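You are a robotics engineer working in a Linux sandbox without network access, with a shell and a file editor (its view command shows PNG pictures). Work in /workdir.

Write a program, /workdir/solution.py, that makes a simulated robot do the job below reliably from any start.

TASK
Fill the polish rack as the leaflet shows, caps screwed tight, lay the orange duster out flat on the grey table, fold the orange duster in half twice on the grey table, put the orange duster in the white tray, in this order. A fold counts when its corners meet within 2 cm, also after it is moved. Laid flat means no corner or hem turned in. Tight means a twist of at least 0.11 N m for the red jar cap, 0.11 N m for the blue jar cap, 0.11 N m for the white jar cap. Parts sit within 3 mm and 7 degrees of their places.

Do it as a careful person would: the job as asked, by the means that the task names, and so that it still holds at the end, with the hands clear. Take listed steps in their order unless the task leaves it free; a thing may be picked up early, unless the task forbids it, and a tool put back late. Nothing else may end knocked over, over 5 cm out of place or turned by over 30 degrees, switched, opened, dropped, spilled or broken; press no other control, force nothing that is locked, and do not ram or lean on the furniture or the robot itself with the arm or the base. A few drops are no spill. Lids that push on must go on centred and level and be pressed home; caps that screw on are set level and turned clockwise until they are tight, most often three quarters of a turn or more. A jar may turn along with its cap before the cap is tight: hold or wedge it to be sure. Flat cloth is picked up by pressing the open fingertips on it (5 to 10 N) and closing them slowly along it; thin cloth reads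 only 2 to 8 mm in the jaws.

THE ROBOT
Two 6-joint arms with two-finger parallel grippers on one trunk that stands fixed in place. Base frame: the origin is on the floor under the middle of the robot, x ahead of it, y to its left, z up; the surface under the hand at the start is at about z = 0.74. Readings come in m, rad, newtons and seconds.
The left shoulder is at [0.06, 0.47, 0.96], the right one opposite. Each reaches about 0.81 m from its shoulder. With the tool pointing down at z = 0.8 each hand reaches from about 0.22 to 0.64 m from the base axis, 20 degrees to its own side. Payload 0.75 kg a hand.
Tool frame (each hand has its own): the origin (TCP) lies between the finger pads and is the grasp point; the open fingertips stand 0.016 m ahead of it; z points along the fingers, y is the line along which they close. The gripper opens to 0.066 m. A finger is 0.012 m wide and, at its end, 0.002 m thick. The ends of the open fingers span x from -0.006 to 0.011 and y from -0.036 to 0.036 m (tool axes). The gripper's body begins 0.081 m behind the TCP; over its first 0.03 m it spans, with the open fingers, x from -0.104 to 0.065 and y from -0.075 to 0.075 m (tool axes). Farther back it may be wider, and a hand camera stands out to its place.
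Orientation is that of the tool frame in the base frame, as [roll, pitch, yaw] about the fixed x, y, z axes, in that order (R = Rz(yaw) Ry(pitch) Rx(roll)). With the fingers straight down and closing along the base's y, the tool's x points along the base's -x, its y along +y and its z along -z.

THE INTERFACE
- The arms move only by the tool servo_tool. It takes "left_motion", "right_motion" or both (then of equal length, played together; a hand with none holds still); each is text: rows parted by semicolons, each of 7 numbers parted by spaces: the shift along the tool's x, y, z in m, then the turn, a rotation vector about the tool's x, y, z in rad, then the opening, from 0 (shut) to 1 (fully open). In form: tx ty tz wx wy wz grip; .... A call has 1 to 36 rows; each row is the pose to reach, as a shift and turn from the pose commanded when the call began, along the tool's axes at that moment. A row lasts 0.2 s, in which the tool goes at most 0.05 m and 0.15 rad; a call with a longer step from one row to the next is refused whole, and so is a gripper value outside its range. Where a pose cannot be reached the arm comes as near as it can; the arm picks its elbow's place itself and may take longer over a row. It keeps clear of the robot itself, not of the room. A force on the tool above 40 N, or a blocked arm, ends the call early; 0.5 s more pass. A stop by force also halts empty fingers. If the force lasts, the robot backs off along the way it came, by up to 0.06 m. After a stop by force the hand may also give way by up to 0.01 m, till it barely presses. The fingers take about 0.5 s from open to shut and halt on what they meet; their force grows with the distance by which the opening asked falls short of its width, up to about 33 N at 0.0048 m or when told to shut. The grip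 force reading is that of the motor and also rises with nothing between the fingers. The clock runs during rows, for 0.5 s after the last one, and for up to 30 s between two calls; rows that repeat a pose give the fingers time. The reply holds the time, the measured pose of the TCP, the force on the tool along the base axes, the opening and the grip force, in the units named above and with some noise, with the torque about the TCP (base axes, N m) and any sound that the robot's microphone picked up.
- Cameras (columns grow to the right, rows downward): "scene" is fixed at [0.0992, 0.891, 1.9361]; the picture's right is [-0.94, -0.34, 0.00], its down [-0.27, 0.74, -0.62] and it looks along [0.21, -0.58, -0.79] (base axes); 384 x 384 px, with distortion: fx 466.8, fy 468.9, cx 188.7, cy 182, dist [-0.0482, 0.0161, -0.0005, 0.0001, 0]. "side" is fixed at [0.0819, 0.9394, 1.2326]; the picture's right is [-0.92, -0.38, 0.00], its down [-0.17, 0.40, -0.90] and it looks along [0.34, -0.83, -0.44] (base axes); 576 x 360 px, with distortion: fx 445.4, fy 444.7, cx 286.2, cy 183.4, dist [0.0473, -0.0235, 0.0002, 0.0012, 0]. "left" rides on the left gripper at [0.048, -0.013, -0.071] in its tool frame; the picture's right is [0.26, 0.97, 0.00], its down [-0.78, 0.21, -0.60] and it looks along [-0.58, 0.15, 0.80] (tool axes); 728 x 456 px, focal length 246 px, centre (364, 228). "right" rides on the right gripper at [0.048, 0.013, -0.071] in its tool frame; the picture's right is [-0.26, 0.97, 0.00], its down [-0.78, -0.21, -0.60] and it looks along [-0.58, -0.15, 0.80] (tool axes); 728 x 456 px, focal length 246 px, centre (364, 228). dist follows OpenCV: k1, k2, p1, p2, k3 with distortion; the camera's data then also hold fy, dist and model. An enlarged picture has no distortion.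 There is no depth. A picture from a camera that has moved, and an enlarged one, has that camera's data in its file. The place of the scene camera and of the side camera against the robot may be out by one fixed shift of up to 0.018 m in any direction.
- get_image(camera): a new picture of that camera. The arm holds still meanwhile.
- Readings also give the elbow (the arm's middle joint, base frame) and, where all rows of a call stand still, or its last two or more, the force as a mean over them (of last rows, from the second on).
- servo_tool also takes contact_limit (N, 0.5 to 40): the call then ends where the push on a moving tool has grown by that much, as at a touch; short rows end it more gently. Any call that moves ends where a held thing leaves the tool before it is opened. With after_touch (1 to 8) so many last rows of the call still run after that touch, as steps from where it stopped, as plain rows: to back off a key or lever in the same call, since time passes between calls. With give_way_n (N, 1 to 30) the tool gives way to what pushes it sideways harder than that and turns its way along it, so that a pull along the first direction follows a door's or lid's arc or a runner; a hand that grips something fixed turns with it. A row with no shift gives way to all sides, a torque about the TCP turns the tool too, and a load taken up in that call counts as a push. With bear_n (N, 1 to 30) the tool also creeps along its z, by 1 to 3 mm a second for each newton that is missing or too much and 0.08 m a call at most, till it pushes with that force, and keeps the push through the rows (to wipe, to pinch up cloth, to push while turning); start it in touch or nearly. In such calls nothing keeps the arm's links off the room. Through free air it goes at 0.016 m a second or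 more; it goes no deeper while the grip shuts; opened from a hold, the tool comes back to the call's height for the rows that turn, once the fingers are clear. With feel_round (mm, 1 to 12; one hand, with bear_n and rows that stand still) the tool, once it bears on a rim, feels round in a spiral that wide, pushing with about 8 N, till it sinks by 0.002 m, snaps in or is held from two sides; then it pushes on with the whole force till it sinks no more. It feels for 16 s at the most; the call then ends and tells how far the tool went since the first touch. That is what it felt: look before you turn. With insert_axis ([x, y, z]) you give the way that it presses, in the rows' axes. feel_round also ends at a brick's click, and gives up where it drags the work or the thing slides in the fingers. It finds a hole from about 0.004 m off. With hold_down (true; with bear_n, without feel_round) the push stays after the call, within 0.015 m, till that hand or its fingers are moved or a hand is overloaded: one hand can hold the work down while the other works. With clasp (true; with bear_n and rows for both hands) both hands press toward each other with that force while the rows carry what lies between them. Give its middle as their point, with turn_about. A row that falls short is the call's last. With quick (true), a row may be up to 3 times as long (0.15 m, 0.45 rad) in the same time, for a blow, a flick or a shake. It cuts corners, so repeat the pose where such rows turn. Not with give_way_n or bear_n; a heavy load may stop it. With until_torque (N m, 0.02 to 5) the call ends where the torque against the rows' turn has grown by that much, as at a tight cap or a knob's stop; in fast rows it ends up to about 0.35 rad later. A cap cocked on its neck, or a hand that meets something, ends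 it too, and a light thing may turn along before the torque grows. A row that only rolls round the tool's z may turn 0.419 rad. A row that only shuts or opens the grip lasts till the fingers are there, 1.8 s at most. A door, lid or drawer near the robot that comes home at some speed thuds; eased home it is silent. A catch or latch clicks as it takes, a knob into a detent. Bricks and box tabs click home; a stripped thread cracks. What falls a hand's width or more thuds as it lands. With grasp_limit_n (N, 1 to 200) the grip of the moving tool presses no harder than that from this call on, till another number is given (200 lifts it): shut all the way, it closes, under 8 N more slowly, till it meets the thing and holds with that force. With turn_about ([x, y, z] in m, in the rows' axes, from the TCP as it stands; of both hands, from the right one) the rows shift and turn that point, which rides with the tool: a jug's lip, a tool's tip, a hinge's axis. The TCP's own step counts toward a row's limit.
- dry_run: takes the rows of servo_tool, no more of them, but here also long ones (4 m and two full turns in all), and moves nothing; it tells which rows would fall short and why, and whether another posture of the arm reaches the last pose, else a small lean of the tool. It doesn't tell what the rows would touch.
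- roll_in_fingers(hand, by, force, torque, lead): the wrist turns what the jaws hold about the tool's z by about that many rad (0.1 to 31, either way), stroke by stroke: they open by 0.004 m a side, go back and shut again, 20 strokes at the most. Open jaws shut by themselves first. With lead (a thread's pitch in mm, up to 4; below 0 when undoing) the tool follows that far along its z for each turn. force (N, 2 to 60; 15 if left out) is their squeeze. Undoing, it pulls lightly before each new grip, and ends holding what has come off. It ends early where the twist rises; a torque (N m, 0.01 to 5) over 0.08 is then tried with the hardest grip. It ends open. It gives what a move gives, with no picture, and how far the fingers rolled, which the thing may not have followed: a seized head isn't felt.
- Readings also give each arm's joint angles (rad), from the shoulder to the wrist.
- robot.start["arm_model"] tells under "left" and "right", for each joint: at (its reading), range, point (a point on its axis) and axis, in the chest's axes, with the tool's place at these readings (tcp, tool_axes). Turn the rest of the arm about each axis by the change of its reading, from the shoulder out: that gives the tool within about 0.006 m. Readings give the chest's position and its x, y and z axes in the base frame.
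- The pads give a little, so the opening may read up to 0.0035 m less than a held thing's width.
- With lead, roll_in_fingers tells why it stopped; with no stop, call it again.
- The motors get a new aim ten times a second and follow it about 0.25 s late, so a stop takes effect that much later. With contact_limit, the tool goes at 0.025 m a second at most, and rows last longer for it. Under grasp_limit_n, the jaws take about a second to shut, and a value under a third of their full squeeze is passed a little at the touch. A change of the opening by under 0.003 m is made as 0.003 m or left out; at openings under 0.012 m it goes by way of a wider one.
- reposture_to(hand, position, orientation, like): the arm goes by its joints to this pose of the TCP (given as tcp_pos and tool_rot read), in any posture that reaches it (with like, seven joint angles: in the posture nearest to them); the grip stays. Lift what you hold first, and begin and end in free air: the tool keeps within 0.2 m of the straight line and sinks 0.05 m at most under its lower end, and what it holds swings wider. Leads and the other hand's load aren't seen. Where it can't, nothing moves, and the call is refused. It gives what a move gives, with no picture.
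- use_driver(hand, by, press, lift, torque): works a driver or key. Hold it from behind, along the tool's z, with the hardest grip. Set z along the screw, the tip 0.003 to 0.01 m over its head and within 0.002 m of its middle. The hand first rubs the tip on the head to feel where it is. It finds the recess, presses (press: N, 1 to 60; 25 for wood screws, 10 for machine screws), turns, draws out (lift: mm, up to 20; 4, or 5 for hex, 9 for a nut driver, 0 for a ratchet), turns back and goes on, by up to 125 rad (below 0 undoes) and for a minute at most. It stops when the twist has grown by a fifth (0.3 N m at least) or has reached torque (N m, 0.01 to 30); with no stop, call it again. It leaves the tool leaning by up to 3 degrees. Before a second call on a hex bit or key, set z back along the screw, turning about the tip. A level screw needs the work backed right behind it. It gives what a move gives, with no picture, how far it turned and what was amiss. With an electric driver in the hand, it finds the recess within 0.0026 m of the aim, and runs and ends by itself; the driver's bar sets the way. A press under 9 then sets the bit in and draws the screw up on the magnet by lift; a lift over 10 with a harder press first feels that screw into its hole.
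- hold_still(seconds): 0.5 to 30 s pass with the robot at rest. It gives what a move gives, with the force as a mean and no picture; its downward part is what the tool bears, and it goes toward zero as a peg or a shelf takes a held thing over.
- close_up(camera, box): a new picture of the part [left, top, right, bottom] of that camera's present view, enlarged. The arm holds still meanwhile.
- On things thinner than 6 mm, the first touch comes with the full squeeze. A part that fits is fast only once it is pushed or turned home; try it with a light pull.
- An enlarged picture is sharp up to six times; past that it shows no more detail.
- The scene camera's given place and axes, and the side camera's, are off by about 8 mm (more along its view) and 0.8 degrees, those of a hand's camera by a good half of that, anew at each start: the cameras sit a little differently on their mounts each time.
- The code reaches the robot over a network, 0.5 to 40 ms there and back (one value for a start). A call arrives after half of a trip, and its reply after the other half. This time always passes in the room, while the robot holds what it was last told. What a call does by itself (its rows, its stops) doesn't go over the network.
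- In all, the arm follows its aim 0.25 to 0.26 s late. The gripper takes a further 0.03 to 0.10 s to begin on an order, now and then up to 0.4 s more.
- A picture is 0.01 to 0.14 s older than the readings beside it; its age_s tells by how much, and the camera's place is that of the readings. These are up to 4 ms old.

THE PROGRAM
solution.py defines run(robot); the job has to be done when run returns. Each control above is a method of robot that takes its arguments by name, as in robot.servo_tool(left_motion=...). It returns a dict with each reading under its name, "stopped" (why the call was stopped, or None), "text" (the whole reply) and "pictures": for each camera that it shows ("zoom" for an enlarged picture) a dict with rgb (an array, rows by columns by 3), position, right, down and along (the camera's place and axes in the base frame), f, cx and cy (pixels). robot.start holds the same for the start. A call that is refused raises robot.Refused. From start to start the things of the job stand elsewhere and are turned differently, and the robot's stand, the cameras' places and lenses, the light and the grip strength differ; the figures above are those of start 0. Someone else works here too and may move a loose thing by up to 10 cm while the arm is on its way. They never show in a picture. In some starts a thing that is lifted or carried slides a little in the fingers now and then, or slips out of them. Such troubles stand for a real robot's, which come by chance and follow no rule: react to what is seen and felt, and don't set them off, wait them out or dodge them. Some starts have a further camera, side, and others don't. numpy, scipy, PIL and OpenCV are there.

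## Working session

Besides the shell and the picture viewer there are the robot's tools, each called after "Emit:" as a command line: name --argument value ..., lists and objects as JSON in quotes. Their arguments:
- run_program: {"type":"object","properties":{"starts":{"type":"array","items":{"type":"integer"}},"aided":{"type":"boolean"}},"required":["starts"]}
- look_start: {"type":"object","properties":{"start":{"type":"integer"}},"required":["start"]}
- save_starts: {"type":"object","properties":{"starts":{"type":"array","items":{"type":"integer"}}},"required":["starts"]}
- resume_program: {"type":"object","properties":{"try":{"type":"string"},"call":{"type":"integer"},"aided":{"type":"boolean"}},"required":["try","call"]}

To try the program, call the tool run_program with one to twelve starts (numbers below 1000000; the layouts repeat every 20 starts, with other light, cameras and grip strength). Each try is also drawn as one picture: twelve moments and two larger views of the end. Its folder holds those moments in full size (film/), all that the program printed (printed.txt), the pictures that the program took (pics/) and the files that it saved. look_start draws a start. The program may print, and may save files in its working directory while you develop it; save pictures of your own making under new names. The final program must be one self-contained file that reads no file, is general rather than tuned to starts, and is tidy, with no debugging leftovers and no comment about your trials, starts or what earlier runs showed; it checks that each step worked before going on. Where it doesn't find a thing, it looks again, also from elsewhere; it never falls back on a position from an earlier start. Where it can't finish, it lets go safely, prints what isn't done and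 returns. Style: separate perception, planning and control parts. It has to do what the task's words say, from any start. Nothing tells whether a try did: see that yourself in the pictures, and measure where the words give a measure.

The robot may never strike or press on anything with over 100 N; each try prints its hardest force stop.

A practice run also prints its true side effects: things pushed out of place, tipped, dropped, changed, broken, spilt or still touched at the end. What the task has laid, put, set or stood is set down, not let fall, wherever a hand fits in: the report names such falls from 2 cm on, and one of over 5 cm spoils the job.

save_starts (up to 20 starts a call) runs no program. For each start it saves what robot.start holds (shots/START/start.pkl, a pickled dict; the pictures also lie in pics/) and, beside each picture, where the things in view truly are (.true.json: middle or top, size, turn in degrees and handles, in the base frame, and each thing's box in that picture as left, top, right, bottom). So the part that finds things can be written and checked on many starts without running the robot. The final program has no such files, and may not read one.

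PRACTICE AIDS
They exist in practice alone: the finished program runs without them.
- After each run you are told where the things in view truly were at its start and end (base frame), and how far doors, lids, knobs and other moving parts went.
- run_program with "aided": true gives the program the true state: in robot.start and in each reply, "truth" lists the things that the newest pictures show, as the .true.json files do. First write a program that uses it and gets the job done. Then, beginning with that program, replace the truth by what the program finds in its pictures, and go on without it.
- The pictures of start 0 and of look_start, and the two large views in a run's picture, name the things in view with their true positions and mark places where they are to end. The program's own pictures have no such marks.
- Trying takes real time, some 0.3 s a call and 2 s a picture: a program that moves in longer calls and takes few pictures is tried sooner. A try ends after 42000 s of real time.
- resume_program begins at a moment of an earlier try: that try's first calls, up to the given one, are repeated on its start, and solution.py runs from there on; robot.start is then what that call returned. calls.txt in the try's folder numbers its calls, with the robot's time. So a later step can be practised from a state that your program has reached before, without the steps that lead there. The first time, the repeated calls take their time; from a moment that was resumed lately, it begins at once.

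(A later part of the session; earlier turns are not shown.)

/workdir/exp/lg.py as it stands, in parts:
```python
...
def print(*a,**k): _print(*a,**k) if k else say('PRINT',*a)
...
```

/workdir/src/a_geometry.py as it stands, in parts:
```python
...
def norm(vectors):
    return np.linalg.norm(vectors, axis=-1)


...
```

```bash
cd /workdir && cat > dev/t52.py <<'E'
"""table of cloth cycles from rec.txt"""
import sys,glob,json,numpy as np
def unit(v): return v/np.linalg.norm(v)
def I(x): return ' '.join('%3d'%round(1000*v) for v in np.ravel(x))
def offs(s):
    C=np.array(s['C']); d=C-C[0]; r=unit((C.mean(0)-s['centre'])*[1,1,0]); c=np.sqrt(.5); out=np.array([c*(r[0]-r[1]),c*(r[0]+r[1]),0]); side=np.array([out[1],-out[0],0])
    return (d@out)[1:],(d@side)[1:],np.linalg.norm((C[:,None]-C)[...,:2],axis=-1).max(),d[1:,2]
def rows(pat):
  for f in sorted(glob.glob('/workdir/runs/%s*/rec.txt'%pat)):
    for l in open(f):
        r=json.loads(l); r['start']=f[-11:-8]; r['dir']=f[:-8]
        if 'flat' in r:
            nl,fl,fr,nr=np.array(r['flat']['C']); u=unit(fr+fl-nr-nl); v=unit(fl+nl-fr-nr); r['shear']=.27*(u@v); r['near']=np.linalg.norm(nl-nr); r['yaw']=np.arctan2(-v[0],v[1])
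        if 'f1' in r:
            F=np.array(r['f1']['C']); e=unit((F[0]+F[1]-F[2]-F[3])*[1,1,0]); a=np.cross(e,[0,0,1]); L=F[1]-F[0]; R=F[2]-F[3]; r['L']=np.array([L@a,L@e,L[2]]); r['R']=np.array([R@a,R@e,R[2]])
        yield r
if __name__=='__main__':
  for r in rows(sys.argv[1]):
    s='%s %4d %s sh%s n%s %s'%(r['start'],r['flat']['n'],' '.join('%g'%p for p in r['par']),I(r['shear']),I(r['near']),r.get('pinch_f1'))
    if 'L' in r: s+=' L%s R%s'%(I(r['L']),I(r['R']))
    for k in('f2','tow'):
        if k in r: o=offs(r[k]); s+=' |%s /%s M%s'%(I(o[0]),I(o[1]),I(o[2]))
    print(s.replace('  ',' '),r['why'].replace('the ','')[:14])
E
python dev/t52.py 111
```

```text
540 523 0.1 0.1 0.096 0.5 sh -4 n266 [3.9, 6.7] L 10 -4  8 R -3 -7  4 | -4  6 -21 / 9  7 13 M 28 skip tow
540 720 0.1 0.1 0.096 1 sh 1 n269 [7.0, 7.8] L 22 19  4 R 12  3  1 skip f2
540 809 0.2 0.3 0.106 0.5 sh -5 n272 [7.0, 4.2] L 10  4  3 R 9  3  1 | 4  8 -11 / 11 12  4 M 21 | 6 10 -10 / 1  0 -6 M 21 duster is not 
540 998 0.2 0.2 0.116 1 sh -5 n268 [7.0, 6.4] L 1  2  6 R 5  4 13 | 2  7 -13 / 2  1 -1 M 20 right hand can
540 1152 0.2 0.3 0.096 0.5 sh 8 n271 [6.4, 7.0] L 5 12  6 R 11 14 16 | 13 16  0 / 4 -5 -16 M 24 right hand can
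540 1240 0.1 0.3 0.096 1 sh -4 n263 [8.1, 4.2] L 13  1 15 R 12  1  2 | 1  5 -15 / 15 22 16 M 23 right hand can
540 1420 0.3 0.3 0.116 1 sh 3 n267 [4.8, 4.5] L -5 12  5 R -9  8  5 | 11 13 -4 / -5 -6 -16 M 20 right hand can
540 1578 0.1 0.2 0.096 0.5 sh 6 n260 [4.2, 6.7] L 10  6  8 R 11  8  0 | 6  7 -8 / 11 12  2 M 18 right hand can
540 1669 0.2 0.2 0.106 1 sh 2 n269 [5.0, 5.9] L -8 15  5 R 2 16  6 first fold is 
540 1757 0.1 0.2 0.106 0.5 sh 4 n264 [5.6, 7.3] L 14 32 10 R 15 13  0 skip f2
540 1841 0.3 0.2 0.116 1 sh -5 n268 [7.6, 6.7] L 3  4  5 R 8  2  7 | 4  8 -9 / 3  4 -4 M 19 right hand can
543 474 0.3 0.2 0.096 1 sh 4 n262 [3.5, 4.1] L 2  9  7 R 11  8  2 | 8 10 -5 / 2  4 -5 M 17 | 10 14  1 / 1 -7 -24 M 26 done
543 710 0.3 0.2 0.106 0.5 sh 3 n261 [7.8, 7.0] L -5 18  5 R 15 14  0 | 19 21  7 / -4  3 -13 M 21 | 19 21 12 / -5 -3 -21 M 25 done
543 917 0.1 0.3 0.096 0.5 sh -1 n270 [7.6, 5.1] L-13 15  9 R 15 18 16 | 12  9 -7 / -8 -5 -7 M 19 | 12 11  3 / -5 -8 -29 M 30 done
543 1233 0.3 0.1 0.106 0.5 sh 2 n265 [4.6, 4.6] L-10 18 10 R 17 20  0 first fold is 
543 1347 0.3 0.1 0.106 1 sh -4 n270 [4.3, 5.1] L-18 23  1 R 10 18  7 first fold is 
543 1444 0.3 0.2 0.096 0.5 sh 3 n266 [4.3, 4.3] L -8 20  3 R 19 19  3 skip f2
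543 1647 0.1 0.2 0.096 0.5 sh -1 n271 [7.8, 4.1] L 14  3  1 R 15  2  2 | 2  9 -10 / 14  9 -1 M 21 | 4 11 -7 / 5 -9 -20 M 27 done
543 1819 0.1 0.3 0.106 0.5 sh -8 n261 [4.6, 4.3] L 14  4  2 R 14  4  2 | 3  8 -16 / 16  9 -3 M 27 | 3 10 -13 / 4 -12 -21 M 30 done
545 515 0.2 0.1 0.116 1 sh -6 n268 [4.0, 4.2] L 15  4  1 R 8 -1  5 | 4 11 -11 / 16 12  9 M 23 | 5 14 -10 / 6  0  0 M 24 done
545 782 0.2 0.2 0.106 1 sh 2 n267 [4.4, 4.4] L-14 21  0 R 14 14  0 skip f2
545 836 0.3 0.3 0.106 0.5 sh 1 n266 [4.2, 8.4] L -9 23 -1 R 16 15  0 skip f2
545 936 0.2 0.1 0.106 0.5 sh 1 n269 [3.4, 4.0] L 7  6  6 R 10  7  3 | 6 10 -5 / 7 16 11 M 18 | 8 13 -3 / 2  0  0 M 16 duster is not 
548 453 0.2 0.1 0.096 1 sh -9 n266 [3.9, 4.2] L 11  0  4 R 6 -3  8 | 0 20 -14 / 11 14 14 M 34 skip staging
548 539 0.1 0.3 0.106 1 sh 1 n265 [4.2, 4.7] L-14 14 12 R 6  9 14 | 16 14  3 /-13  2  0 M 21 | 17 17  4 /-26 -8 -10 M 30 duster is not 
548 909 0.1 0.2 0.096 0.5 sh 3 n268 [3.9, 4.4] L 6  9  5 R 12  7  0 | 8  9 -4 / 4  7  0 M 15 right hand can
548 1035 0.1 0.1 0.116 0.5 sh 0 n269 [3.4, 4.2] L 9  8  5 R 19  4 -4 | 6 10 -3 / 9  6 -9 M 20 right hand can
548 1178 0.3 0.2 0.106 1 sh 0 n268 [4.2, 6.0] L -6 19  1 R 7 16 14 | 17 16  7 / -6  1 -4 M 18 right hand can
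548 1256 0.1 0.3 0.106 0.5 sh 4 n271 [4.2, 4.4] L-15 16 15 R 15 17  4 | 18 16 11 /-13 -4 -19 M 22 right hand can
548 1481 0.2 0.1 0.116 0.5 sh 3 n268 [7.5, 4.4] L 2 11  6 R 15 11  0 | 12 13  1 / 2  3 -2 M 13 right hand can
548 1574 0.2 0.2 0.096 0.5 sh -3 n265 [3.9, 3.9] L 7  4  2 R 9  4  3 | 4  8 -8 / 7  9  3 M 17 right hand can
548 1807 0.1 0.2 0.106 0.5 sh -3 n269 [4.2, 3.9] L 19  0  2 R 6  1  7 | -1  6 -15 / 20 14 13 M 21 right hand can
550 502 0.3 0.1 0.116 1 sh -1 n269 [4.4, 4.4] L -2 -5  6 R 46 -47  0 skip f2
550 586 0.2 0.3 0.116 1 sh -3 n271 [6.8, 4.0] L 8  1  2 R 5  5  2 | 1  4 -11 / 8 14 14 M 18 tray was not f
550 782 0.2 0.3 0.096 1 sh 2 n266 [5.0, 3.8] L 11  5  8 R 4  6  9 | 6  4 -12 / 12 17 18 M 21 | 7  7 -13 / 4  4  7 M 20 done
550 1136 0.3 0.3 0.106 0.5 sh 1 n258 [4.0, 5.6] L-11 19  0 R 7 22  3 | 20 13  0 /-10  3  7 M 27 tray was not f
550 1318 0.3 0.2 0.116 0.5 sh 3 n261 [4.2, 2.8] L 9 19  0 R 23 15  9 skip f2
550 1438 0.2 0.1 0.106 1 sh -9 n262 [3.6, 7.6] L -4  3  5 R 5 -4  8 | 0  4 -20 / -3 -6 -17 M 26 tray was not f
550 1599 0.3 0.3 0.116 0.5 sh 1 n260 [4.6, 4.2] L 14  9  0 R 10  5  0 | 9  9 -9 / 14 15  8 M 19 tray was not f
552 453 0.1 0.1 0.116 0.5 sh -3 n272 [6.2, 4.2] L 12 -5  1 R -9 -11 12 | -6  0 -28 / 12 12 14 M 32 skip tow
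552 928 0.1 0.2 0.096 1 sh -3 n266 [8.7, 4.2] L 11 26  8 R 8 14 16 skip f2
552 1015 0.1 0.2 0.096 0.5 sh 3 n268 [6.7, 9.0] L 7  3  4 R 13  3  3 | 3 15 -3 / 7  3 -4 M 19 | 4 17 -3 / 4 -2 -7 M 21 done
552 1213 0.3 0.2 0.106 0.5 sh -3 n272 [3.9, 4.5] L 0 34  2 R 7 22 14 first fold is 
552 1332 0.2 0.2 0.106 1 sh 2 n268 [5.6, 8.1] L-14 18 -3 R 10 15  2 | 18 16  3 /-15  1  3 M 24 | 21 19  6 /-24 -14 -14 M 32 duster is not 
552 1576 0.1 0.1 0.096 1 sh -1 n265 [3.4, 4.2] L 6  3  5 R 5  3  5 | 3  8 -12 / 6  6  8 M 20 right hand can
552 1699 0.1 0.2 0.106 0.5 sh 2 n267 [4.2, 4.5] L-15 17  4 R 9 12 15 | 17 20  9 /-13 -7 -15 M 22 right hand can
554 518 0.2 0.3 0.116 0.5 sh 1 n267 [5.3, 5.7] L -7  1 25 R 8  8  9 | 7 10 -3 / 1  3  0 M 14 | 11 15 -1 /-19 -20 -19 M 25 done
554 756 0.1 0.1 0.116 1 sh 6 n267 [4.0, 4.4] L -2 12  8 R 10  7 12 | 11 15  1 / -3 -3 -11 M 16 tray was not f
554 932 0.1 0.3 0.096 0.5 sh -2 n268 [4.2, 4.0] L 21  0  3 R 10 -6  3 | -1  4 -19 / 21 22 12 M 25 tray was not f
554 1108 0.1 0.2 0.116 1 sh-10 n257 [3.2, 6.5] L 0  2 16 R 4  3  5 | 5  5 -12 / 2  7  5 M 17 | -5 10 -7 /-15 -76 -70 M 76 folded duster 
554 1356 0.1 0.3 0.116 1 sh 4 n264 [4.2, 4.4] L-13 18  3 R 10 15  3 | 18  4  3 /-13 13  6 M 30 skip tow
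554 1531 0.2 0.3 0.116 0.5 sh 3 n269 [4.0, 4.0] L-15 16 -1 R 7 18  5 | 18 16 13 /-15  6  4 M 23 | 18 17  8 /-23 -2  0 M 29 done
554 1738 0.1 0.2 0.096 0.5 sh 1 n263 [4.2, 4.2] L 10  5  4 R 7  4  5 | 4  7 -8 / 11 13  9 M 16 tray was not f
554 1900 0.2 0.3 0.096 1 sh -1 n264 [4.6, 4.0] L 13  6 12 R 30 -14  3 skip f2
554 1954 0.2 0.2 0.116 1 sh 2 n267 [6.8, 4.6] L 10  1  3 R 5  0  5 | 0 13 -3 / 9  7 10 M 16 tray was not f
556 435 0.2 0.3 0.096 0.5 sh -7 n264 [7.0, 4.2] L 9  7  4 R 11  3  6 | 7 14 -1 / 10  7 -1 M 17 | 7 15 -1 / 2 -3 -12 M 19 done
556 711 0.3 0.1 0.116 0.5 sh -4 n263 [3.5, 4.5] L 2  5  5 R 15  3  3 | 5  8 -12 / 3  5 -11 M 26 tray was not f
556 905 0.2 0.3 0.096 1 sh -4 n270 [4.2, 4.5] L 0 14  1 R 15 17  0 | 13 11 -16 / 1 -1 -33 M 45 skip staging
556 1544 0.3 0.1 0.106 0.5 sh 1 n262 [4.5, 4.5] L -4 14 11 R 11 10 11 | 14 17  6 / -3  3 -7 M 17 right hand can
556 1694 0.1 0.2 0.096 0.5 sh 1 n269 [3.8, 6.7] L 13 -1  2 R 7  0  4 | 0 11 -10 / 14 20 13 M 23 right hand can
557 561 0.2 0.3 0.116 0.5 sh -4 n267 [5.3, 6.7] L 7  3  3 R 7  3  4 | 3  7 -11 / 9  8  5 M 18 | 4 11 -10 / 4 -2  1 M 21 done
557 746 0.2 0.1 0.096 1 sh -2 n265 [3.8, 5.5] L 5  5  3 R 5  2  6 | 4  9 -9 / 5  3  1 M 18 | 6 12 -8 / 2 -7 -7 M 20 done
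557 986 0.1 0.2 0.106 0.5 sh -8 n259 [3.6, 4.1] L 18  4 10 R 8  1  4 | 3  4 -16 / 18 22 19 M 25 | 6 10 -13 / 3  3  3 M 23 done
557 1274 0.1 0.2 0.106 0.5 sh 3 n267 [5.0, 4.3] L 40  7  7 R 6  3  2 skip f2
557 1345 0.2 0.2 0.106 1 sh -2 n266 [4.8, 7.9] L -9 12  5 R 6 10  5 | 12 13  3 / -9  1 -3 M 15 tray was not f
557 1504 0.2 0.3 0.096 0.5 sh -1 n268 [7.2, 6.2] L 17  3  8 R 6  2  6 | 4  4 -14 / 17 21 19 M 23 tray was not f
557 1675 0.3 0.3 0.116 1 sh -7 n266 [3.4, 4.6] L 4  3  6 R 7  1  6 | 4  6 -10 / 5  4  0 M 16 | 4  9 -10 / 2 -4 -3 M 19 done
557 1855 0.1 0.1 0.116 0.5 sh 1 n266 [4.3, 4.8] L 17  2  2 R 11  3  9 | 0  3 -14 / 18 18 11 M 19 | 5  9 -6 / 9  6 -7 M 20 done
```

```bash
cd /workdir && wc -l src/*.py && ls runs | tail -15 && cat src/m_run.py && cat src/j_job.py
```

```text
   134 src/a_geometry.py
   282 src/b_control.py
   294 src/c_views.py
    76 src/d_rack.py
   157 src/e_parts.py
    39 src/f_table.py
   141 src/g_cloth.py
    75 src/h_plan.py
   123 src/i_grips.py
   141 src/i_hands.py
   113 src/i_ways.py
    82 src/j_job.py
   273 src/k_rack_job.py
   396 src/l_cloth_job.py
    19 src/m_run.py
  2345 total
108_start432
109_start432
110_start432
111_start540
111_start543
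111_start545
111_start547
111_start548
111_start550
111_start552
111_start554
111_start556
111_start557
111_start558
111_start559

def run(robot):
    bench = Bench(Body(robot))
    rack_work, duster_done = None, False
    try:
        bench.prepare_left()
        bench.prepare_right()
        rack_work = RackWork(bench)
        rack_work.fill()
        DusterWork(bench).finish()
        duster_done = True
    except Setback as setback:
        print(f"Stopping, as {setback}.")
    with contextlib.suppress(Setback):
        bench.body.move({arm: parking(arm) for arm in bench.body.arms}, grip=1)
    seated = [part.name for part in rack_work.seated] if rack_work else []
    undone = [f"the {part.name} is not in the rack" for part in leaflet_parts() if part.name not in seated]
    undone += [] if duster_done else ["the duster is not folded and put away"]
    print("Not done: " + "; ".join(undone) + "." if undone else "The rack is filled and the folded duster is in the tray.")
# ======================================================================================
# The job
# ======================================================================================

class Bench:
    """Knows where the rack, the dish and the tray stand, and calibrates the arms on them."""

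    def __init__(self, body):
        self.body = body
        self.rack = self.dish = self.tray = None

    def view_of(self, arm, points, side=None):
        """A picture of the points from one hand, with the other one out of the way."""
        goals = {arm: vantage(arm, points, side)}
        for other in set(self.body.arms) - {arm}:
            if min(norm(other.tool[:3, 3] - place) for place in (goals[arm][:3, 3], np.mean(points, axis=0))) < 0.38:
                goals[other] = parking(other)
        self.body.move(goals, grip=1, rest=1)
        return self.body.look(arm)

    def search_rack(self, arm):
        for y, lean in ((0.35, 0.45), (0.35, 0.2), (0.15, 0.45), (0.55, 0.45), (0.35, 0.7), (-0.05, 0.6)):
            self.body.move({arm: pose(downward(0, lean), [0.36, y, TABLE + 0.28])}, grip=1, rest=2)
            guess = RACK.guesses(self.body.look(arm), [0.5, y, MAT], 0.28)[0]
            rack = RACK.spot(self.body.look(arm, apply(guess, RACK_OUTLINE), 0.04), guess)
            if rack is not None:
                self.rack = rack_pose(*rack[:2, 3], bearing(rack[:3, 0]))
                return
        raise Setback("the rack was not found")

    def locate(self, pattern, place):
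        """Finds the dish or the tray near a place, or else farther off, and measures it from over its middle."""
        for shift in ([0, 0, 0], [0, 0.15, 0], [0, -0.15, 0], [-0.12, 0, 0], [0.1, 0, 0]):
            centre = at_height(place, TABLE) + shift
            frame = find_tray(self.view_of(self.body.right, centre + pattern.box(0.05)), pattern, centre, 0.22)
            if frame is not None:
                frame = find_tray(self.view_of(self.body.right, apply(frame, pattern.box(0.015))), pattern, frame[:3, 3], 0.11)
            if frame is not None:
                return frame
        raise Setback(f"the {pattern.name} was not found")

    def sight(self, arm, pattern, frames, free, sightings):
        """Views a pattern from many postures; tells whether one set of the arm's errors explains nearly all views."""
        misfit, earlier = [], len(sightings)
        for tool in calibration_poses(arm, pattern, frames[pattern], 10 if pattern is RACK else 7):
            if arm.reaches(tool, 0):
                self.body.move({arm: tool}, rest=3)
                view = self.body.look(arm, apply(frames[pattern], pattern.marks), 0.025 if len(sightings) > 2 else 0.06)
                frame = pattern.spot(view, frames[pattern])
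                if frame is not None:
                    sightings.append((view, pattern, view.project(apply(frame, pattern.marks))))
                    misfit = calibrate(arm, sightings, frames, free)
        return len(sightings) - earlier >= (7 if pattern is RACK else 4) and np.sort(misfit)[-2] < 1.5

    def prepare_left(self):
        left, right = self.body.arms
        self.body.move({right: parking(right)})
        for _ in range(3):
            self.search_rack(left)
            frames = {RACK: self.rack}
            if self.sight(left, RACK, frames, RACK, []):
                self.rack = frames[RACK]
                return
        raise Setback("the left arm could not be calibrated")

    def prepare_right(self):
        """The rack ties the right arm to the left one, and the dish gives it its height over the table."""
        left, right = self.body.arms
        for _ in range(3):
            self.body.move({left: parking(left)})
            frames, sightings = {RACK: self.rack}, []
            if self.sight(right, RACK, frames, None, sightings):
                frames[DISH] = self.locate(DISH, right.shoulder + [0.35, 0.17, 0])
                if self.sight(right, DISH, frames, DISH, sightings):
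                    self.dish = frames[DISH]
                    self.body.move({right: parking(right)})
                    return
            self.body.move({right: parking(right)})
            self.search_rack(left)
        raise Setback("the right arm could not be calibrated")
```

```bash
cd /workdir && cat src/l_cloth_job.py
```

```text
MAT_SIZE = (0.27, 0.29, MAT - TABLE)


class DusterWork:
    """Lays the duster out flat between the mat and the dish, folds it twice and puts it in the tray."""

    def __init__(self, bench):
        self.bench, self.body = bench, bench.body
        self.left, self.right = self.arms = bench.body.arms
        self.mat = self.edge = self.front = self.homes = self.trail = None
        self.chance = np.random.default_rng(0)

    def boxes(self):
        placed = [(self.bench.rack, RACK_SIZE), (self.bench.rack @ pose(position=POCKET_X * X), (0.052, 0.25, 0.071)),
                  (self.mat, MAT_SIZE), (self.bench.dish, DISH.size), (self.bench.tray, TRAY.size)]
        return [box for box in placed if box[0] is not None]

    def zone(self):
        return along_outline(rectangle(self.front[0] + SIDE / 2, self.front[1], 0.32, 0.3, TABLE), 0.05)[0]

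    def free_corner(self):
        """Where the table's near edge meets the line of the mat's right edge."""
        for side, aside in itertools.product((None, X, -Y), (0.23, 0.3)):
            start = at_height(self.bench.rack[:3, 3], TABLE) - [0.13, aside - 0.04, 0]
            view = self.bench.view_of(self.left, start + rectangle(-0.06, 0.02, 0.24, 0.2, 0), side)
            runs = [bare_run(view, start, direction) for direction in (-X, Y)]
            if None not in runs and 0.05 < runs[0] < 0.3 and runs[1] < aside - 0.04:
                return start + [-runs[0], runs[1], 0]
        raise Setback("the free part of the table was not found")

    def slide(self, pattern, frame, goal):
        """Takes the dish or the tray by its right wall and slides it to a goal; returns where it then stands."""
        for _ in range(3):
            ahead = heading(wrap(bearing(frame[:3, 0]), 2 * np.pi / pattern.turns))
            turn = wrap(bearing(goal[:3, 0]) - bearing(ahead), 2 * np.pi / pattern.turns)
            if norm((goal - frame)[:2, 3]) < 0.018 and abs(turn) < 0.09:
                break
            motion = pose(rot(turn * Z), at_height(goal[:3, 3] - rot(turn * Z) @ frame[:3, 3], 0))
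            inward = np.cross(Z, ahead)
            inner = at_height(frame[:3, 3] - (pattern.size[1] / 2 - 0.018) * inward - 0.06 * ahead, TABLE + 0.011)
            hold = min(pinch_stances(self.right, inner, inward, 0, 0.032, [], motion=motion), key=lambda option: option[0])[1]
            self.hover({self.right: hold}, 0.06, 0.032)
            self.body.move({self.right: hold}, speed=0.06, rest=1)
            self.body.set_grip([self.right], 0, grasp_limit_n=25)
            self.body.move({self.right: shifted(hold, 0.004 * Z)}, speed=0.03, pressing=True)
            self.body.move({self.right: shifted(motion @ hold, 0.004 * Z)}, speed=0.06, turn_rate=0.25, pressing=True)
            self.body.move({self.right: motion @ hold}, speed=0.03, rest=1, pressing=True)
            self.body.set_grip([self.right], 0.024)
            self.withdraw({self.right: UPRIGHT})
            frame = self.bench.locate(pattern, goal[:3, 3])
        return frame

    def make_room(self):
        """Finds the place for the duster, and slides the dish aside if that is too narrow."""
        self.edge, mat_side = self.free_corner()[:2]
        self.mat = pose(position=[self.edge + 0.21, mat_side + MAT_SIZE[1] / 2, TABLE])
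        self.bench.dish = self.bench.locate(DISH, self.bench.dish[:3, 3])
        self.bench.tray = self.bench.locate(TRAY, [self.edge + 0.39, mat_side - 0.52, TABLE])
        self.homes = self.bench.dish, self.bench.tray
        left_side = min(mat_side, 0.23)
        x, y = self.bench.dish[:2, 3]
        if apply(self.bench.dish, DISH.box())[:, 1].max() > left_side - 0.375:
            aside = pose(position=[min(x, self.edge + 0.135), left_side - 0.4 - DISH.size[1] / 2, TABLE])
            self.bench.dish = self.slide(DISH, self.bench.dish, aside)
        y = left_side - 0.2
        farthest = min(arm.shoulder[0] + np.sqrt(0.67 ** 2 - (abs(y - arm.shoulder[1]) - SIDE / 2) ** 2) for arm in self.arms)
        self.front = np.array([max(self.edge + 0.045, min(0.33, farthest - SIDE)), y, TABLE])

    def put_back(self):
        """Slides the tray and the dish to where they stood."""
        dish, tray = self.homes
        self.bench.tray = self.slide(TRAY, self.bench.locate(TRAY, self.bench.tray[:3, 3]), tray)
        self.bench.dish = self.slide(DISH, self.bench.locate(DISH, self.bench.dish[:3, 3]), dish)
        if max(norm((frame - home)[:2, 3]) for frame, home in zip((self.bench.dish, self.bench.tray), self.homes)) > 0.04:
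            raise Setback("the dish or the tray is not back in its place")

    def survey(self, points=None, z=TABLE + THICKNESS):
        """The duster's outline, from views of both hands, until all of it has been seen."""
        points, views = self.zone() if points is None else points, []
        for arm in [self.right, self.left] * 3:
            if norm((np.mean(points, axis=0) - arm.shoulder)[:2]) < 0.78:
                views.append(self.bench.view_of(arm, points))
            spread = Spread(views, z) if views else None
            if spread is None or spread.area < 0.1 * SIDE ** 2:
                points = along_outline(rectangle(self.front[0] + 0.2, 0.25 * arm.sense, 0.4, 0.5, TABLE), 0.06)[0]
            elif len(views) > 1 and not len(spread.unseen):
                return spread
            else:
                points = np.vstack([spread.unseen[::3], spread.outline[::100 if len(spread.unseen) else 20]])
        if spread.area < 0.1 * SIDE ** 2:
            raise Setback("the duster was not found")
        return spread

    def glide(self, ways, **options):
        """Takes the fingertips through waypoints, and goes on after a slip if the hands still hold the duster."""
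        routes = {arm: route for arm, (_, route) in plan_ways({arm: arm.tool for arm in ways}, ways, self.boxes()).items()}
        if any(route is None for route in routes.values()):
            raise Setback("the hands cannot go their way")
        for _ in range(3):
            stopped = self.body.trace(routes, **options)
            if not stopped:
                return
            if "left the tool" not in stopped:
                break
            self.check_hold(ways)
            passed = np.argmin(sum(norm(route - arm.joints) for arm, route in routes.items()))
            routes = {arm: route[passed:] for arm, route in routes.items()}
        raise Setback("a move with the duster was cut short")

    def carry(self, legs, speed):
        for leg in legs:
            self.check_hold(leg)
            self.glide(leg, speed=speed, rest=2)

    def withdraw(self, aways):
        """Takes the hands up and a little to the side."""
        self.glide({arm: [(tip_of(arm.tool) + step, yaw_of(arm.tool), lean_of(arm.tool))
                          for step in (0.015 * away + 0.02 * Z, 0.025 * away + 0.08 * Z)] for arm, away in aways.items()}, speed=0.12)

    def hover(self, goals, height=0.06, opening=FULL_OPENING):
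        others = {arm: parking(arm) for arm in self.arms if arm not in goals}
        self.body.move({arm: shifted(frame, height * Z) for arm, frame in goals.items()} | others, grip=opening / FULL_OPENING)

    def pinch(self, goals, width, depth, thickest, rolls=(0.0, 0.0)):
        """Presses the open fingertips down and closes them slowly along the cloth; returns the hands' poses."""
        self.hover(goals)
        goals = {arm: shifted(frame, (TABLE - apply(frame, [[0, y, FINGERTIP] for y in (-width / 2, width / 2)])[:, 2].min()) * Z)
                 for arm, frame in goals.items()}
        self.body.move({arm: shifted(frame, 0.03 * Z) for arm, frame in goals.items()}, speed=0.1, grip=width / FULL_OPENING)
        self.body.move({arm: shifted(frame, 0.012 * Z) for arm, frame in goals.items()}, speed=0.08, rest=1)
        for arm, frame in goals.items():
            self.body.line_up(arm, FINGERTIP * Z, tip_of(frame), -Z, 0.0015)
        self.body.move({arm: shifted(frame, -depth * Z) for arm, frame in goals.items()}, speed=0.05, rest=1, pressing=True)
        gaps = [*np.arange(width - 0.008, 0.012, -0.008), 0, 0]
        closing = {arm: [[0, 0, 0, 0, 0, roll * min(1, (width - gap) / (width - 0.018)), gap / FULL_OPENING] for gap in gaps]
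                   for arm, roll in zip(goals, rolls)}
        if self.body.servo(closing, grasp_limit_n=FULL_FORCE)["stopped"]:
            self.body.set_grip(list(goals), 0)
        self.check_hold(goals, thickest)
        return {arm: arm.tool for arm in goals}

    def check_hold(self, arms, thickest=0.03):
        for arm in arms:
            if not 0.0012 < arm.opening < thickest:
                raise Setback(f"the {arm.side} hand has no good hold of the duster")

    def let_go(self):
        """Lowers what the hands hold onto the free part of the table, opens them and lifts them clear."""
        holding = [arm for arm in self.arms if arm.grip == 0 and arm.opening > 0.0012 and tip_of(arm.tool)[2] > TABLE + 0.05]
        places = {arm: self.front + [0.14, -0.1 * arm.sense, 0] for arm in holding}
        with contextlib.suppress(Setback):
            if holding:
                self.glide({arm: [(at_height(place, z), easy_yaw(arm, yaw_of(arm.tool), place), UPRIGHT)
                                  for z in (tip_of(arm.tool)[2], TABLE + 0.045)] for arm, place in places.items()}, speed=0.12)
        self.body.set_grip(self.arms, 0.045)
        for arm in self.arms:
            with contextlib.suppress(Setback):
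                if tip_of(arm.tool)[2] < TABLE + 0.08:
                    self.withdraw({arm: -0.5 * arm.sense * Y})

    def open_on_table(self, aways, rise=0.004, opening=0.035):
        """Opens the hands that have laid the duster down, and draws them away."""
        self.body.move({arm: shifted(arm.tool, rise * Z) for arm in aways}, speed=0.02, grip=opening / FULL_OPENING, rest=2)
        self.withdraw(aways)

    def draw_out(self, arm):
        """Lifts the duster by the one hand that holds it, and lays it down in a line."""
        self.carry(line_legs(self.front, {arm: arm.tool}), 0.17)
        self.open_on_table({arm: UPRIGHT})

    def take_from(self, box, attempt):
        """Takes the duster out of the dish or the tray, if it lies there; later attempts reach deeper, nearer its middle."""
        heap = Spread([self.bench.view_of(self.right, apply(box, DISH.box(0.04)))], TABLE + 0.03)
        if heap.area < 0.05 * SIDE ** 2 or np.abs(apply(inv(box), heap.centre)[:2]).max() > 0.11:
            return False
        outward = heap.outline[np.argmax(norm(heap.outline - heap.centre))] - heap.centre
        local = np.clip(apply(inv(box), heap.centre + 0.4 * 0.6 ** attempt * outward), -0.062, 0.062)
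        tip = at_height(apply(box, local), TABLE + max(0.005, 0.011 - 0.003 * attempt))
        options = pinch_stances(self.right, tip, np.cross(outward, Z), 0.8, 0, self.boxes()[:2])
        goals = {self.right: min(options, key=lambda option: option[0])[1]}
        self.hover(goals, 0.09, 0.05)
        self.body.move(goals, speed=0.06, pressing=True)
        self.body.set_grip([self.right], 0, 4, grasp_limit_n=FULL_FORCE)
        self.draw_out(self.right)
        return True

    def shake_open(self, spread, misses):
        """Pinches the top layer with one hand, so that any folds fall open, and draws the duster out from there."""
        indices, likeness = spread.tips()
        tips = spread.at(indices[np.argsort(misses * self.chance.random(len(indices)) - likeness)])
        places = [spread.centre + share * (tip - spread.centre) for share in (self.chance.uniform(0.45, 0.7), 0.3) for tip in tips]
        pile = min(0.016, THICKNESS * SIDE ** 2 / spread.area)
        for place in filter(spread.covers, [*places, spread.centre]):
            arm = min(self.arms, key=lambda arm: norm(arm.shoulder - place))
            inward = heading(bearing(spread.centre - place) + misses * self.chance.uniform(-1, 1))
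            try:
                options = pinch_stances(arm, at_height(place + PINCH_WIDTH / 2 * inward, TABLE), inward, 1.0, PINCH_WIDTH, self.boxes())
            except Setback:
                continue
            self.pinch({arm: min(options, key=lambda option: option[0])[1]}, PINCH_WIDTH, min(0.006, 0.01 + 0.002 * misses - pile), 0.04)
            return self.draw_out(arm)
        raise Setback("the duster lies out of reach")

    def lay_by_hem(self, spread, misses):
        """Lifts the duster by a hem in both hands, lets it hang out, and draws it onto the table; tells whether it could."""
        for options, length, offset in hem_pinches(self.arms, spread, self.boxes())[misses:misses + 4]:
            legs_from = functools.partial(hem_legs, self.front, length, offset)
            try:
                goals = choose_hold(options, legs_from, self.boxes())
            except Setback:
                continue
            self.carry(legs_from(self.pinch(goals, PINCH_WIDTH, 0.005, 0.014)), 0.13)
            self.open_on_table({arm: -heading(0.2 * arm.sense) for arm in goals})
            return True
        return False

    def crease_place(self):
        """Where the crease of the first fold is laid."""
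        return np.array([max(0.345, self.edge + 0.045), self.front[1] + 0.028, TABLE])

    def ridge_hold(self, spread):
        """The poses that pinch up the duster's middle line; None unless it lies flat on the bare table, within reach."""
        if not spread.is_flat() or clearance(spread.outline, self.boxes()) < 0.004 or spread.outline[:, 0].min() < self.edge:
            return None
        far_left, far_right, near_left, near_right = corners = spread.corners()
        leftward = unit(far_left + near_left - far_right - near_right)
        away = np.cross(leftward, Z)
        tips = {arm: at_height(corners.mean(axis=0) + 0.002 * away - SPACING * arm.sense * leftward, TABLE) for arm in self.arms}
        closings = {arm: rot(-skew * Z) @ away for arm, skew in zip(self.arms, SKEWS)}
        try:
            options = {arm: pinch_stances(arm, tips[arm] + WIDTH1 / 2 * closing, closing, 0, WIDTH1, self.boxes() + fences(arm, tips))
                       for arm, closing in closings.items()}
            return choose_hold(options, functools.partial(ridge_legs, self.crease_place()), self.boxes())
        except Setback:
            return None

    def spread_out(self, folded):
        """Takes the duster from where it is and lays it out again and again; returns the hold for folding it, once it is flat."""
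        boxes, misses, stalls, area = [self.bench.dish], 0, 0, 0.0
        for _ in range(60):
            try:
                if boxes and self.take_from(boxes[0], misses):
                    misses = 0
                boxes = []
                spread = self.survey()
                hold = self.ridge_hold(spread)
                if hold:
                    return hold
                stalls, area = (stalls + 1) * (abs(spread.area - area) < 0.04 * SIDE ** 2), spread.area
                boxes = [box for box in (self.bench.dish, self.bench.tray) if np.abs(apply(inv(box), spread.centre)[:2]).max() < 0.1]
                if boxes:
                    continue
                stuck = (folded and area < 0.7 * SIDE ** 2) or stalls >= (2 if area < 0.95 * SIDE ** 2 else 5)
                if stuck or not self.lay_by_hem(spread, misses):
                    self.shake_open(spread, misses)
                    folded, stalls = False, 0
                misses = 0
            except Setback as setback:
                print(f"Trying again, as {setback}.")
                misses += 1
                self.let_go()
        raise Setback("the duster would not lie flat")

    def fold_once(self, hold):
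        """Pinches up the middle line with both hands, so that the halves hang side by side, and lays them down."""
        crease = self.crease_place()
        self.carry(ridge_legs(crease, self.pinch(hold, WIDTH1, DEPTH1, 0.012, -ROLL1 * np.array(SKEWS))), 0.1)
        self.open_on_table({arm: -X for arm in hold})
        strip = self.survey(along_outline(rectangle(crease[0] + SIDE / 4, crease[1], 0.18, 0.3, TABLE), 0.05)[0], TABLE + 2 * THICKNESS)
        if not strip.is_rectangle(0.131, SIDE, 0.016):
            raise Setback("the first fold is not true")
        return strip

    def far_left_corner(self, expected):
        """The far left corner of the folded duster and the way its far hem runs, as the left hand sees them."""
        around = expected + rectangle(-0.06, -0.02, 0.2, 0.14, 0)
        for side in (Y, None):
            self.body.move({self.left: vantage(self.left, around, side)}, grip=1, rest=1)
            end = Spread([self.body.look(self.left)], TABLE + 0.007).left_end(expected)
            if end is not None:
                self.body.move({self.left: parking(self.left)})
                return end
        raise Setback("the left end of the duster is not where it was")

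    def fold_twice(self, strip):
        """Pinches the right end, draws the duster toward that arm's side, and takes this end over to the other one."""
        arm, (far_left, far_right, near_left, near_right) = self.right, strip.corners()
        way = unit(far_left + near_left - far_right - near_right)
        hem = strip.edge(far_right + ALONG * np.cross(Z, way), way)
        room = strip.centre[1] - apply(self.bench.dish, DISH.box())[:, 1].max()
        back = np.clip(room - 0.065, 0, 0.16) * way
        legs_from = functools.partial(end_legs, way, back, far_left - back, way)
        options = {arm: pinch_stances(arm, at_height(hem + INNER * way, TABLE), way, 0, WIDTH2, self.boxes(), (TILT2, 0.3, 0.2))}
        starts = self.pinch(choose_hold(options, legs_from, self.boxes()), WIDTH2, DEPTH2, 0.013)
        self.carry(legs_from(starts)[:1], 0.1)
        corner, onward = self.far_left_corner(far_left - back)
        self.carry(end_legs(way, back, corner, onward, starts)[1:], 0.1)
        self.open_on_table({arm: onward})
        self.trail = np.cross(onward, Z)
        return self.survey_stack(corner - SIDE / 4 * (onward + self.trail))

    def shove(self, start, turn, end, width=0.05):
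        """Presses the open fingertips lightly on the folded duster, turns it and slides it to a place."""
        arm, legs_from = self.right, functools.partial(shove_legs, turn, end)
        options = {arm: pinch_stances(arm, start, heading(arm.bearing_to(end) - turn + np.pi / 2), 0, 0, self.boxes()[:3])}
        goals = choose_hold(options, legs_from, self.boxes())
        self.hover(goals, 0.05, width)
        self.body.move({arm: shifted(goals[arm], 0.013 * Z)}, speed=0.08, rest=1)
        self.body.move(goals, speed=0.03, rest=1, pressing=True)
        self.glide(legs_from(goals)[0], speed=0.08, rest=1, pressing=True)
        self.withdraw({arm: UPRIGHT})

    def scoop(self, frame, crease):
        """Slides the lower fingertip along the table under a crease, while the upper one comes down on top."""
        arm, width, across = self.right, 0.056, frame[:3, 1] * np.sign(frame[2, 1])
        frame = shifted(frame, crease - 0.008 * self.trail + width / 2 * across - tip_of(frame))
        self.hover({arm: frame}, 0.05, width)
        self.body.move({arm: shifted(frame, 0.012 * Z)}, speed=0.08, rest=1)
        self.body.line_up(arm, FINGERTIP * Z, tip_of(frame), -Z, 0.0015)
        self.body.move({arm: shifted(frame, -0.003 * Z)}, speed=0.04, rest=1, pressing=True)
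        sliding = [(0.033 * share * self.trail - share * (width - 0.02) / 2 * across, width - share * (width - 0.02))
                   for share in np.minimum(np.arange(1, 9) / 7, 1)]
        for steps in (sliding, [(0.0055 * across, 0)] * 3):
            rows = [[*(shift @ frame[:3, :3]), 0, 0, 0, gap / FULL_OPENING] for shift, gap in steps]
            self.body.servo({arm: rows}, grasp_limit_n=FULL_FORCE)

    def tow(self, stack):
        """Scoops the duster up by the crease of its first fold, and draws it into the tray."""
        arm, legs_from = self.right, functools.partial(tow_legs, self.bench.tray, self.trail)
        crease = at_height(stack.edge(stack.centre - SIDE / 4 * self.trail, self.trail), TABLE)
        options = pinch_stances(arm, crease + 0.013 * self.trail + 0.019 * Z, self.trail, 0, 0, self.boxes(), (SCOOP_TILT, 0.65, 0.55))
        self.scoop(choose_hold({arm: options}, legs_from, self.boxes())[arm], crease)
        self.carry(legs_from({arm: arm.tool}), 0.06)
        self.trail = square_to(self.bench.tray, Y)
        self.open_on_table({arm: -self.trail}, 0.01, 0.04)

    def side_view(self, target, azimuth, lowest=0.4):
        """An enlarged picture of a point from low down at one side; None if neither hand gets there."""
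        for arm in sorted(self.arms, key=lambda arm: norm(target + 0.2 * heading(azimuth) - arm.shoulder)):
            frame = low_vantage(arm, target, azimuth, self.boxes(), lowest)
            if frame is not None:
                self.hover({arm: frame})
                self.body.move({arm: frame}, rest=2)
                view = self.body.look(arm, target + rectangle(0, 0, 0.06, 0.06, 0), 0.005)
                self.body.move({arm: shifted(frame, 0.06 * Z)})
                return view
        return None

    def survey_stack(self, place, z=TABLE):
        stack = self.survey(along_outline(rectangle(*place[:2], 0.2, 0.2, z), 0.04)[0], z + 3 * THICKNESS)
        self.trail = stack.axis(self.trail)
        if not stack.is_rectangle(0.13, 0.13, 0.022):
            raise Setback("the folded duster is not square")
        return stack

    def put_away(self, stack):
        dish_far = apply(self.bench.dish, DISH.box())[:, 0].max()
        near = pose(rot(-0.1 * Z), [dish_far + 0.132, self.bench.dish[1, 3], TABLE])
        self.bench.tray = self.slide(TRAY, self.bench.locate(TRAY, self.bench.tray[:3, 3]), near)
        place = self.bench.tray[:3, 3] + [-0.04, 0.265, 0]
        place[0] = min(place[0], self.right.shoulder[0] + np.sqrt(0.66 ** 2 - (place[1] - self.right.shoulder[1]) ** 2))
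        for _ in range(4):
            turn, off = wrap(np.pi / 2 - 0.1 - bearing(self.trail)), norm((stack.centre - place)[:2])
            if abs(turn) < 0.2 and off < 0.02:
                break
            self.shove(at_height(stack.centre, TABLE + 0.011), turn, at_height(place, TABLE + 0.011))
            trail, self.trail = self.trail, rot(turn * Z) @ self.trail
            stack = self.survey_stack(place)
            if off > 0.1 and norm((stack.centre - place)[:2]) > 0.8 * off:
                self.trail = stack.axis(trail)
        self.tow(stack)
        self.bench.tray = self.bench.locate(TRAY, self.bench.tray[:3, 3])
        stack = self.survey_stack(self.bench.tray[:3, 3], TABLE + 0.004)
        if np.abs(apply(inv(self.bench.tray), stack.outline)[:, :2]).max() > TRAY.size[0] / 2 - 0.003:
            raise Setback("the duster is not within the tray's walls")

    def fold_and_put_away(self):
        """Does the three steps in their order, and begins anew with laying out whenever one of them goes wrong."""
        for attempt in range(10):
            hold = self.spread_out(attempt > 0)
            try:
                return self.put_away(self.fold_twice(self.fold_once(hold)))
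            except Setback as setback:
                print(f"Laying the duster out again, as {setback}.")
                self.let_go()
        raise Setback("the duster would not stay folded")

    def finish(self):
        self.make_room()
        try:
            self.fold_and_put_away()
        finally:
            self.let_go()
            self.put_back()
```

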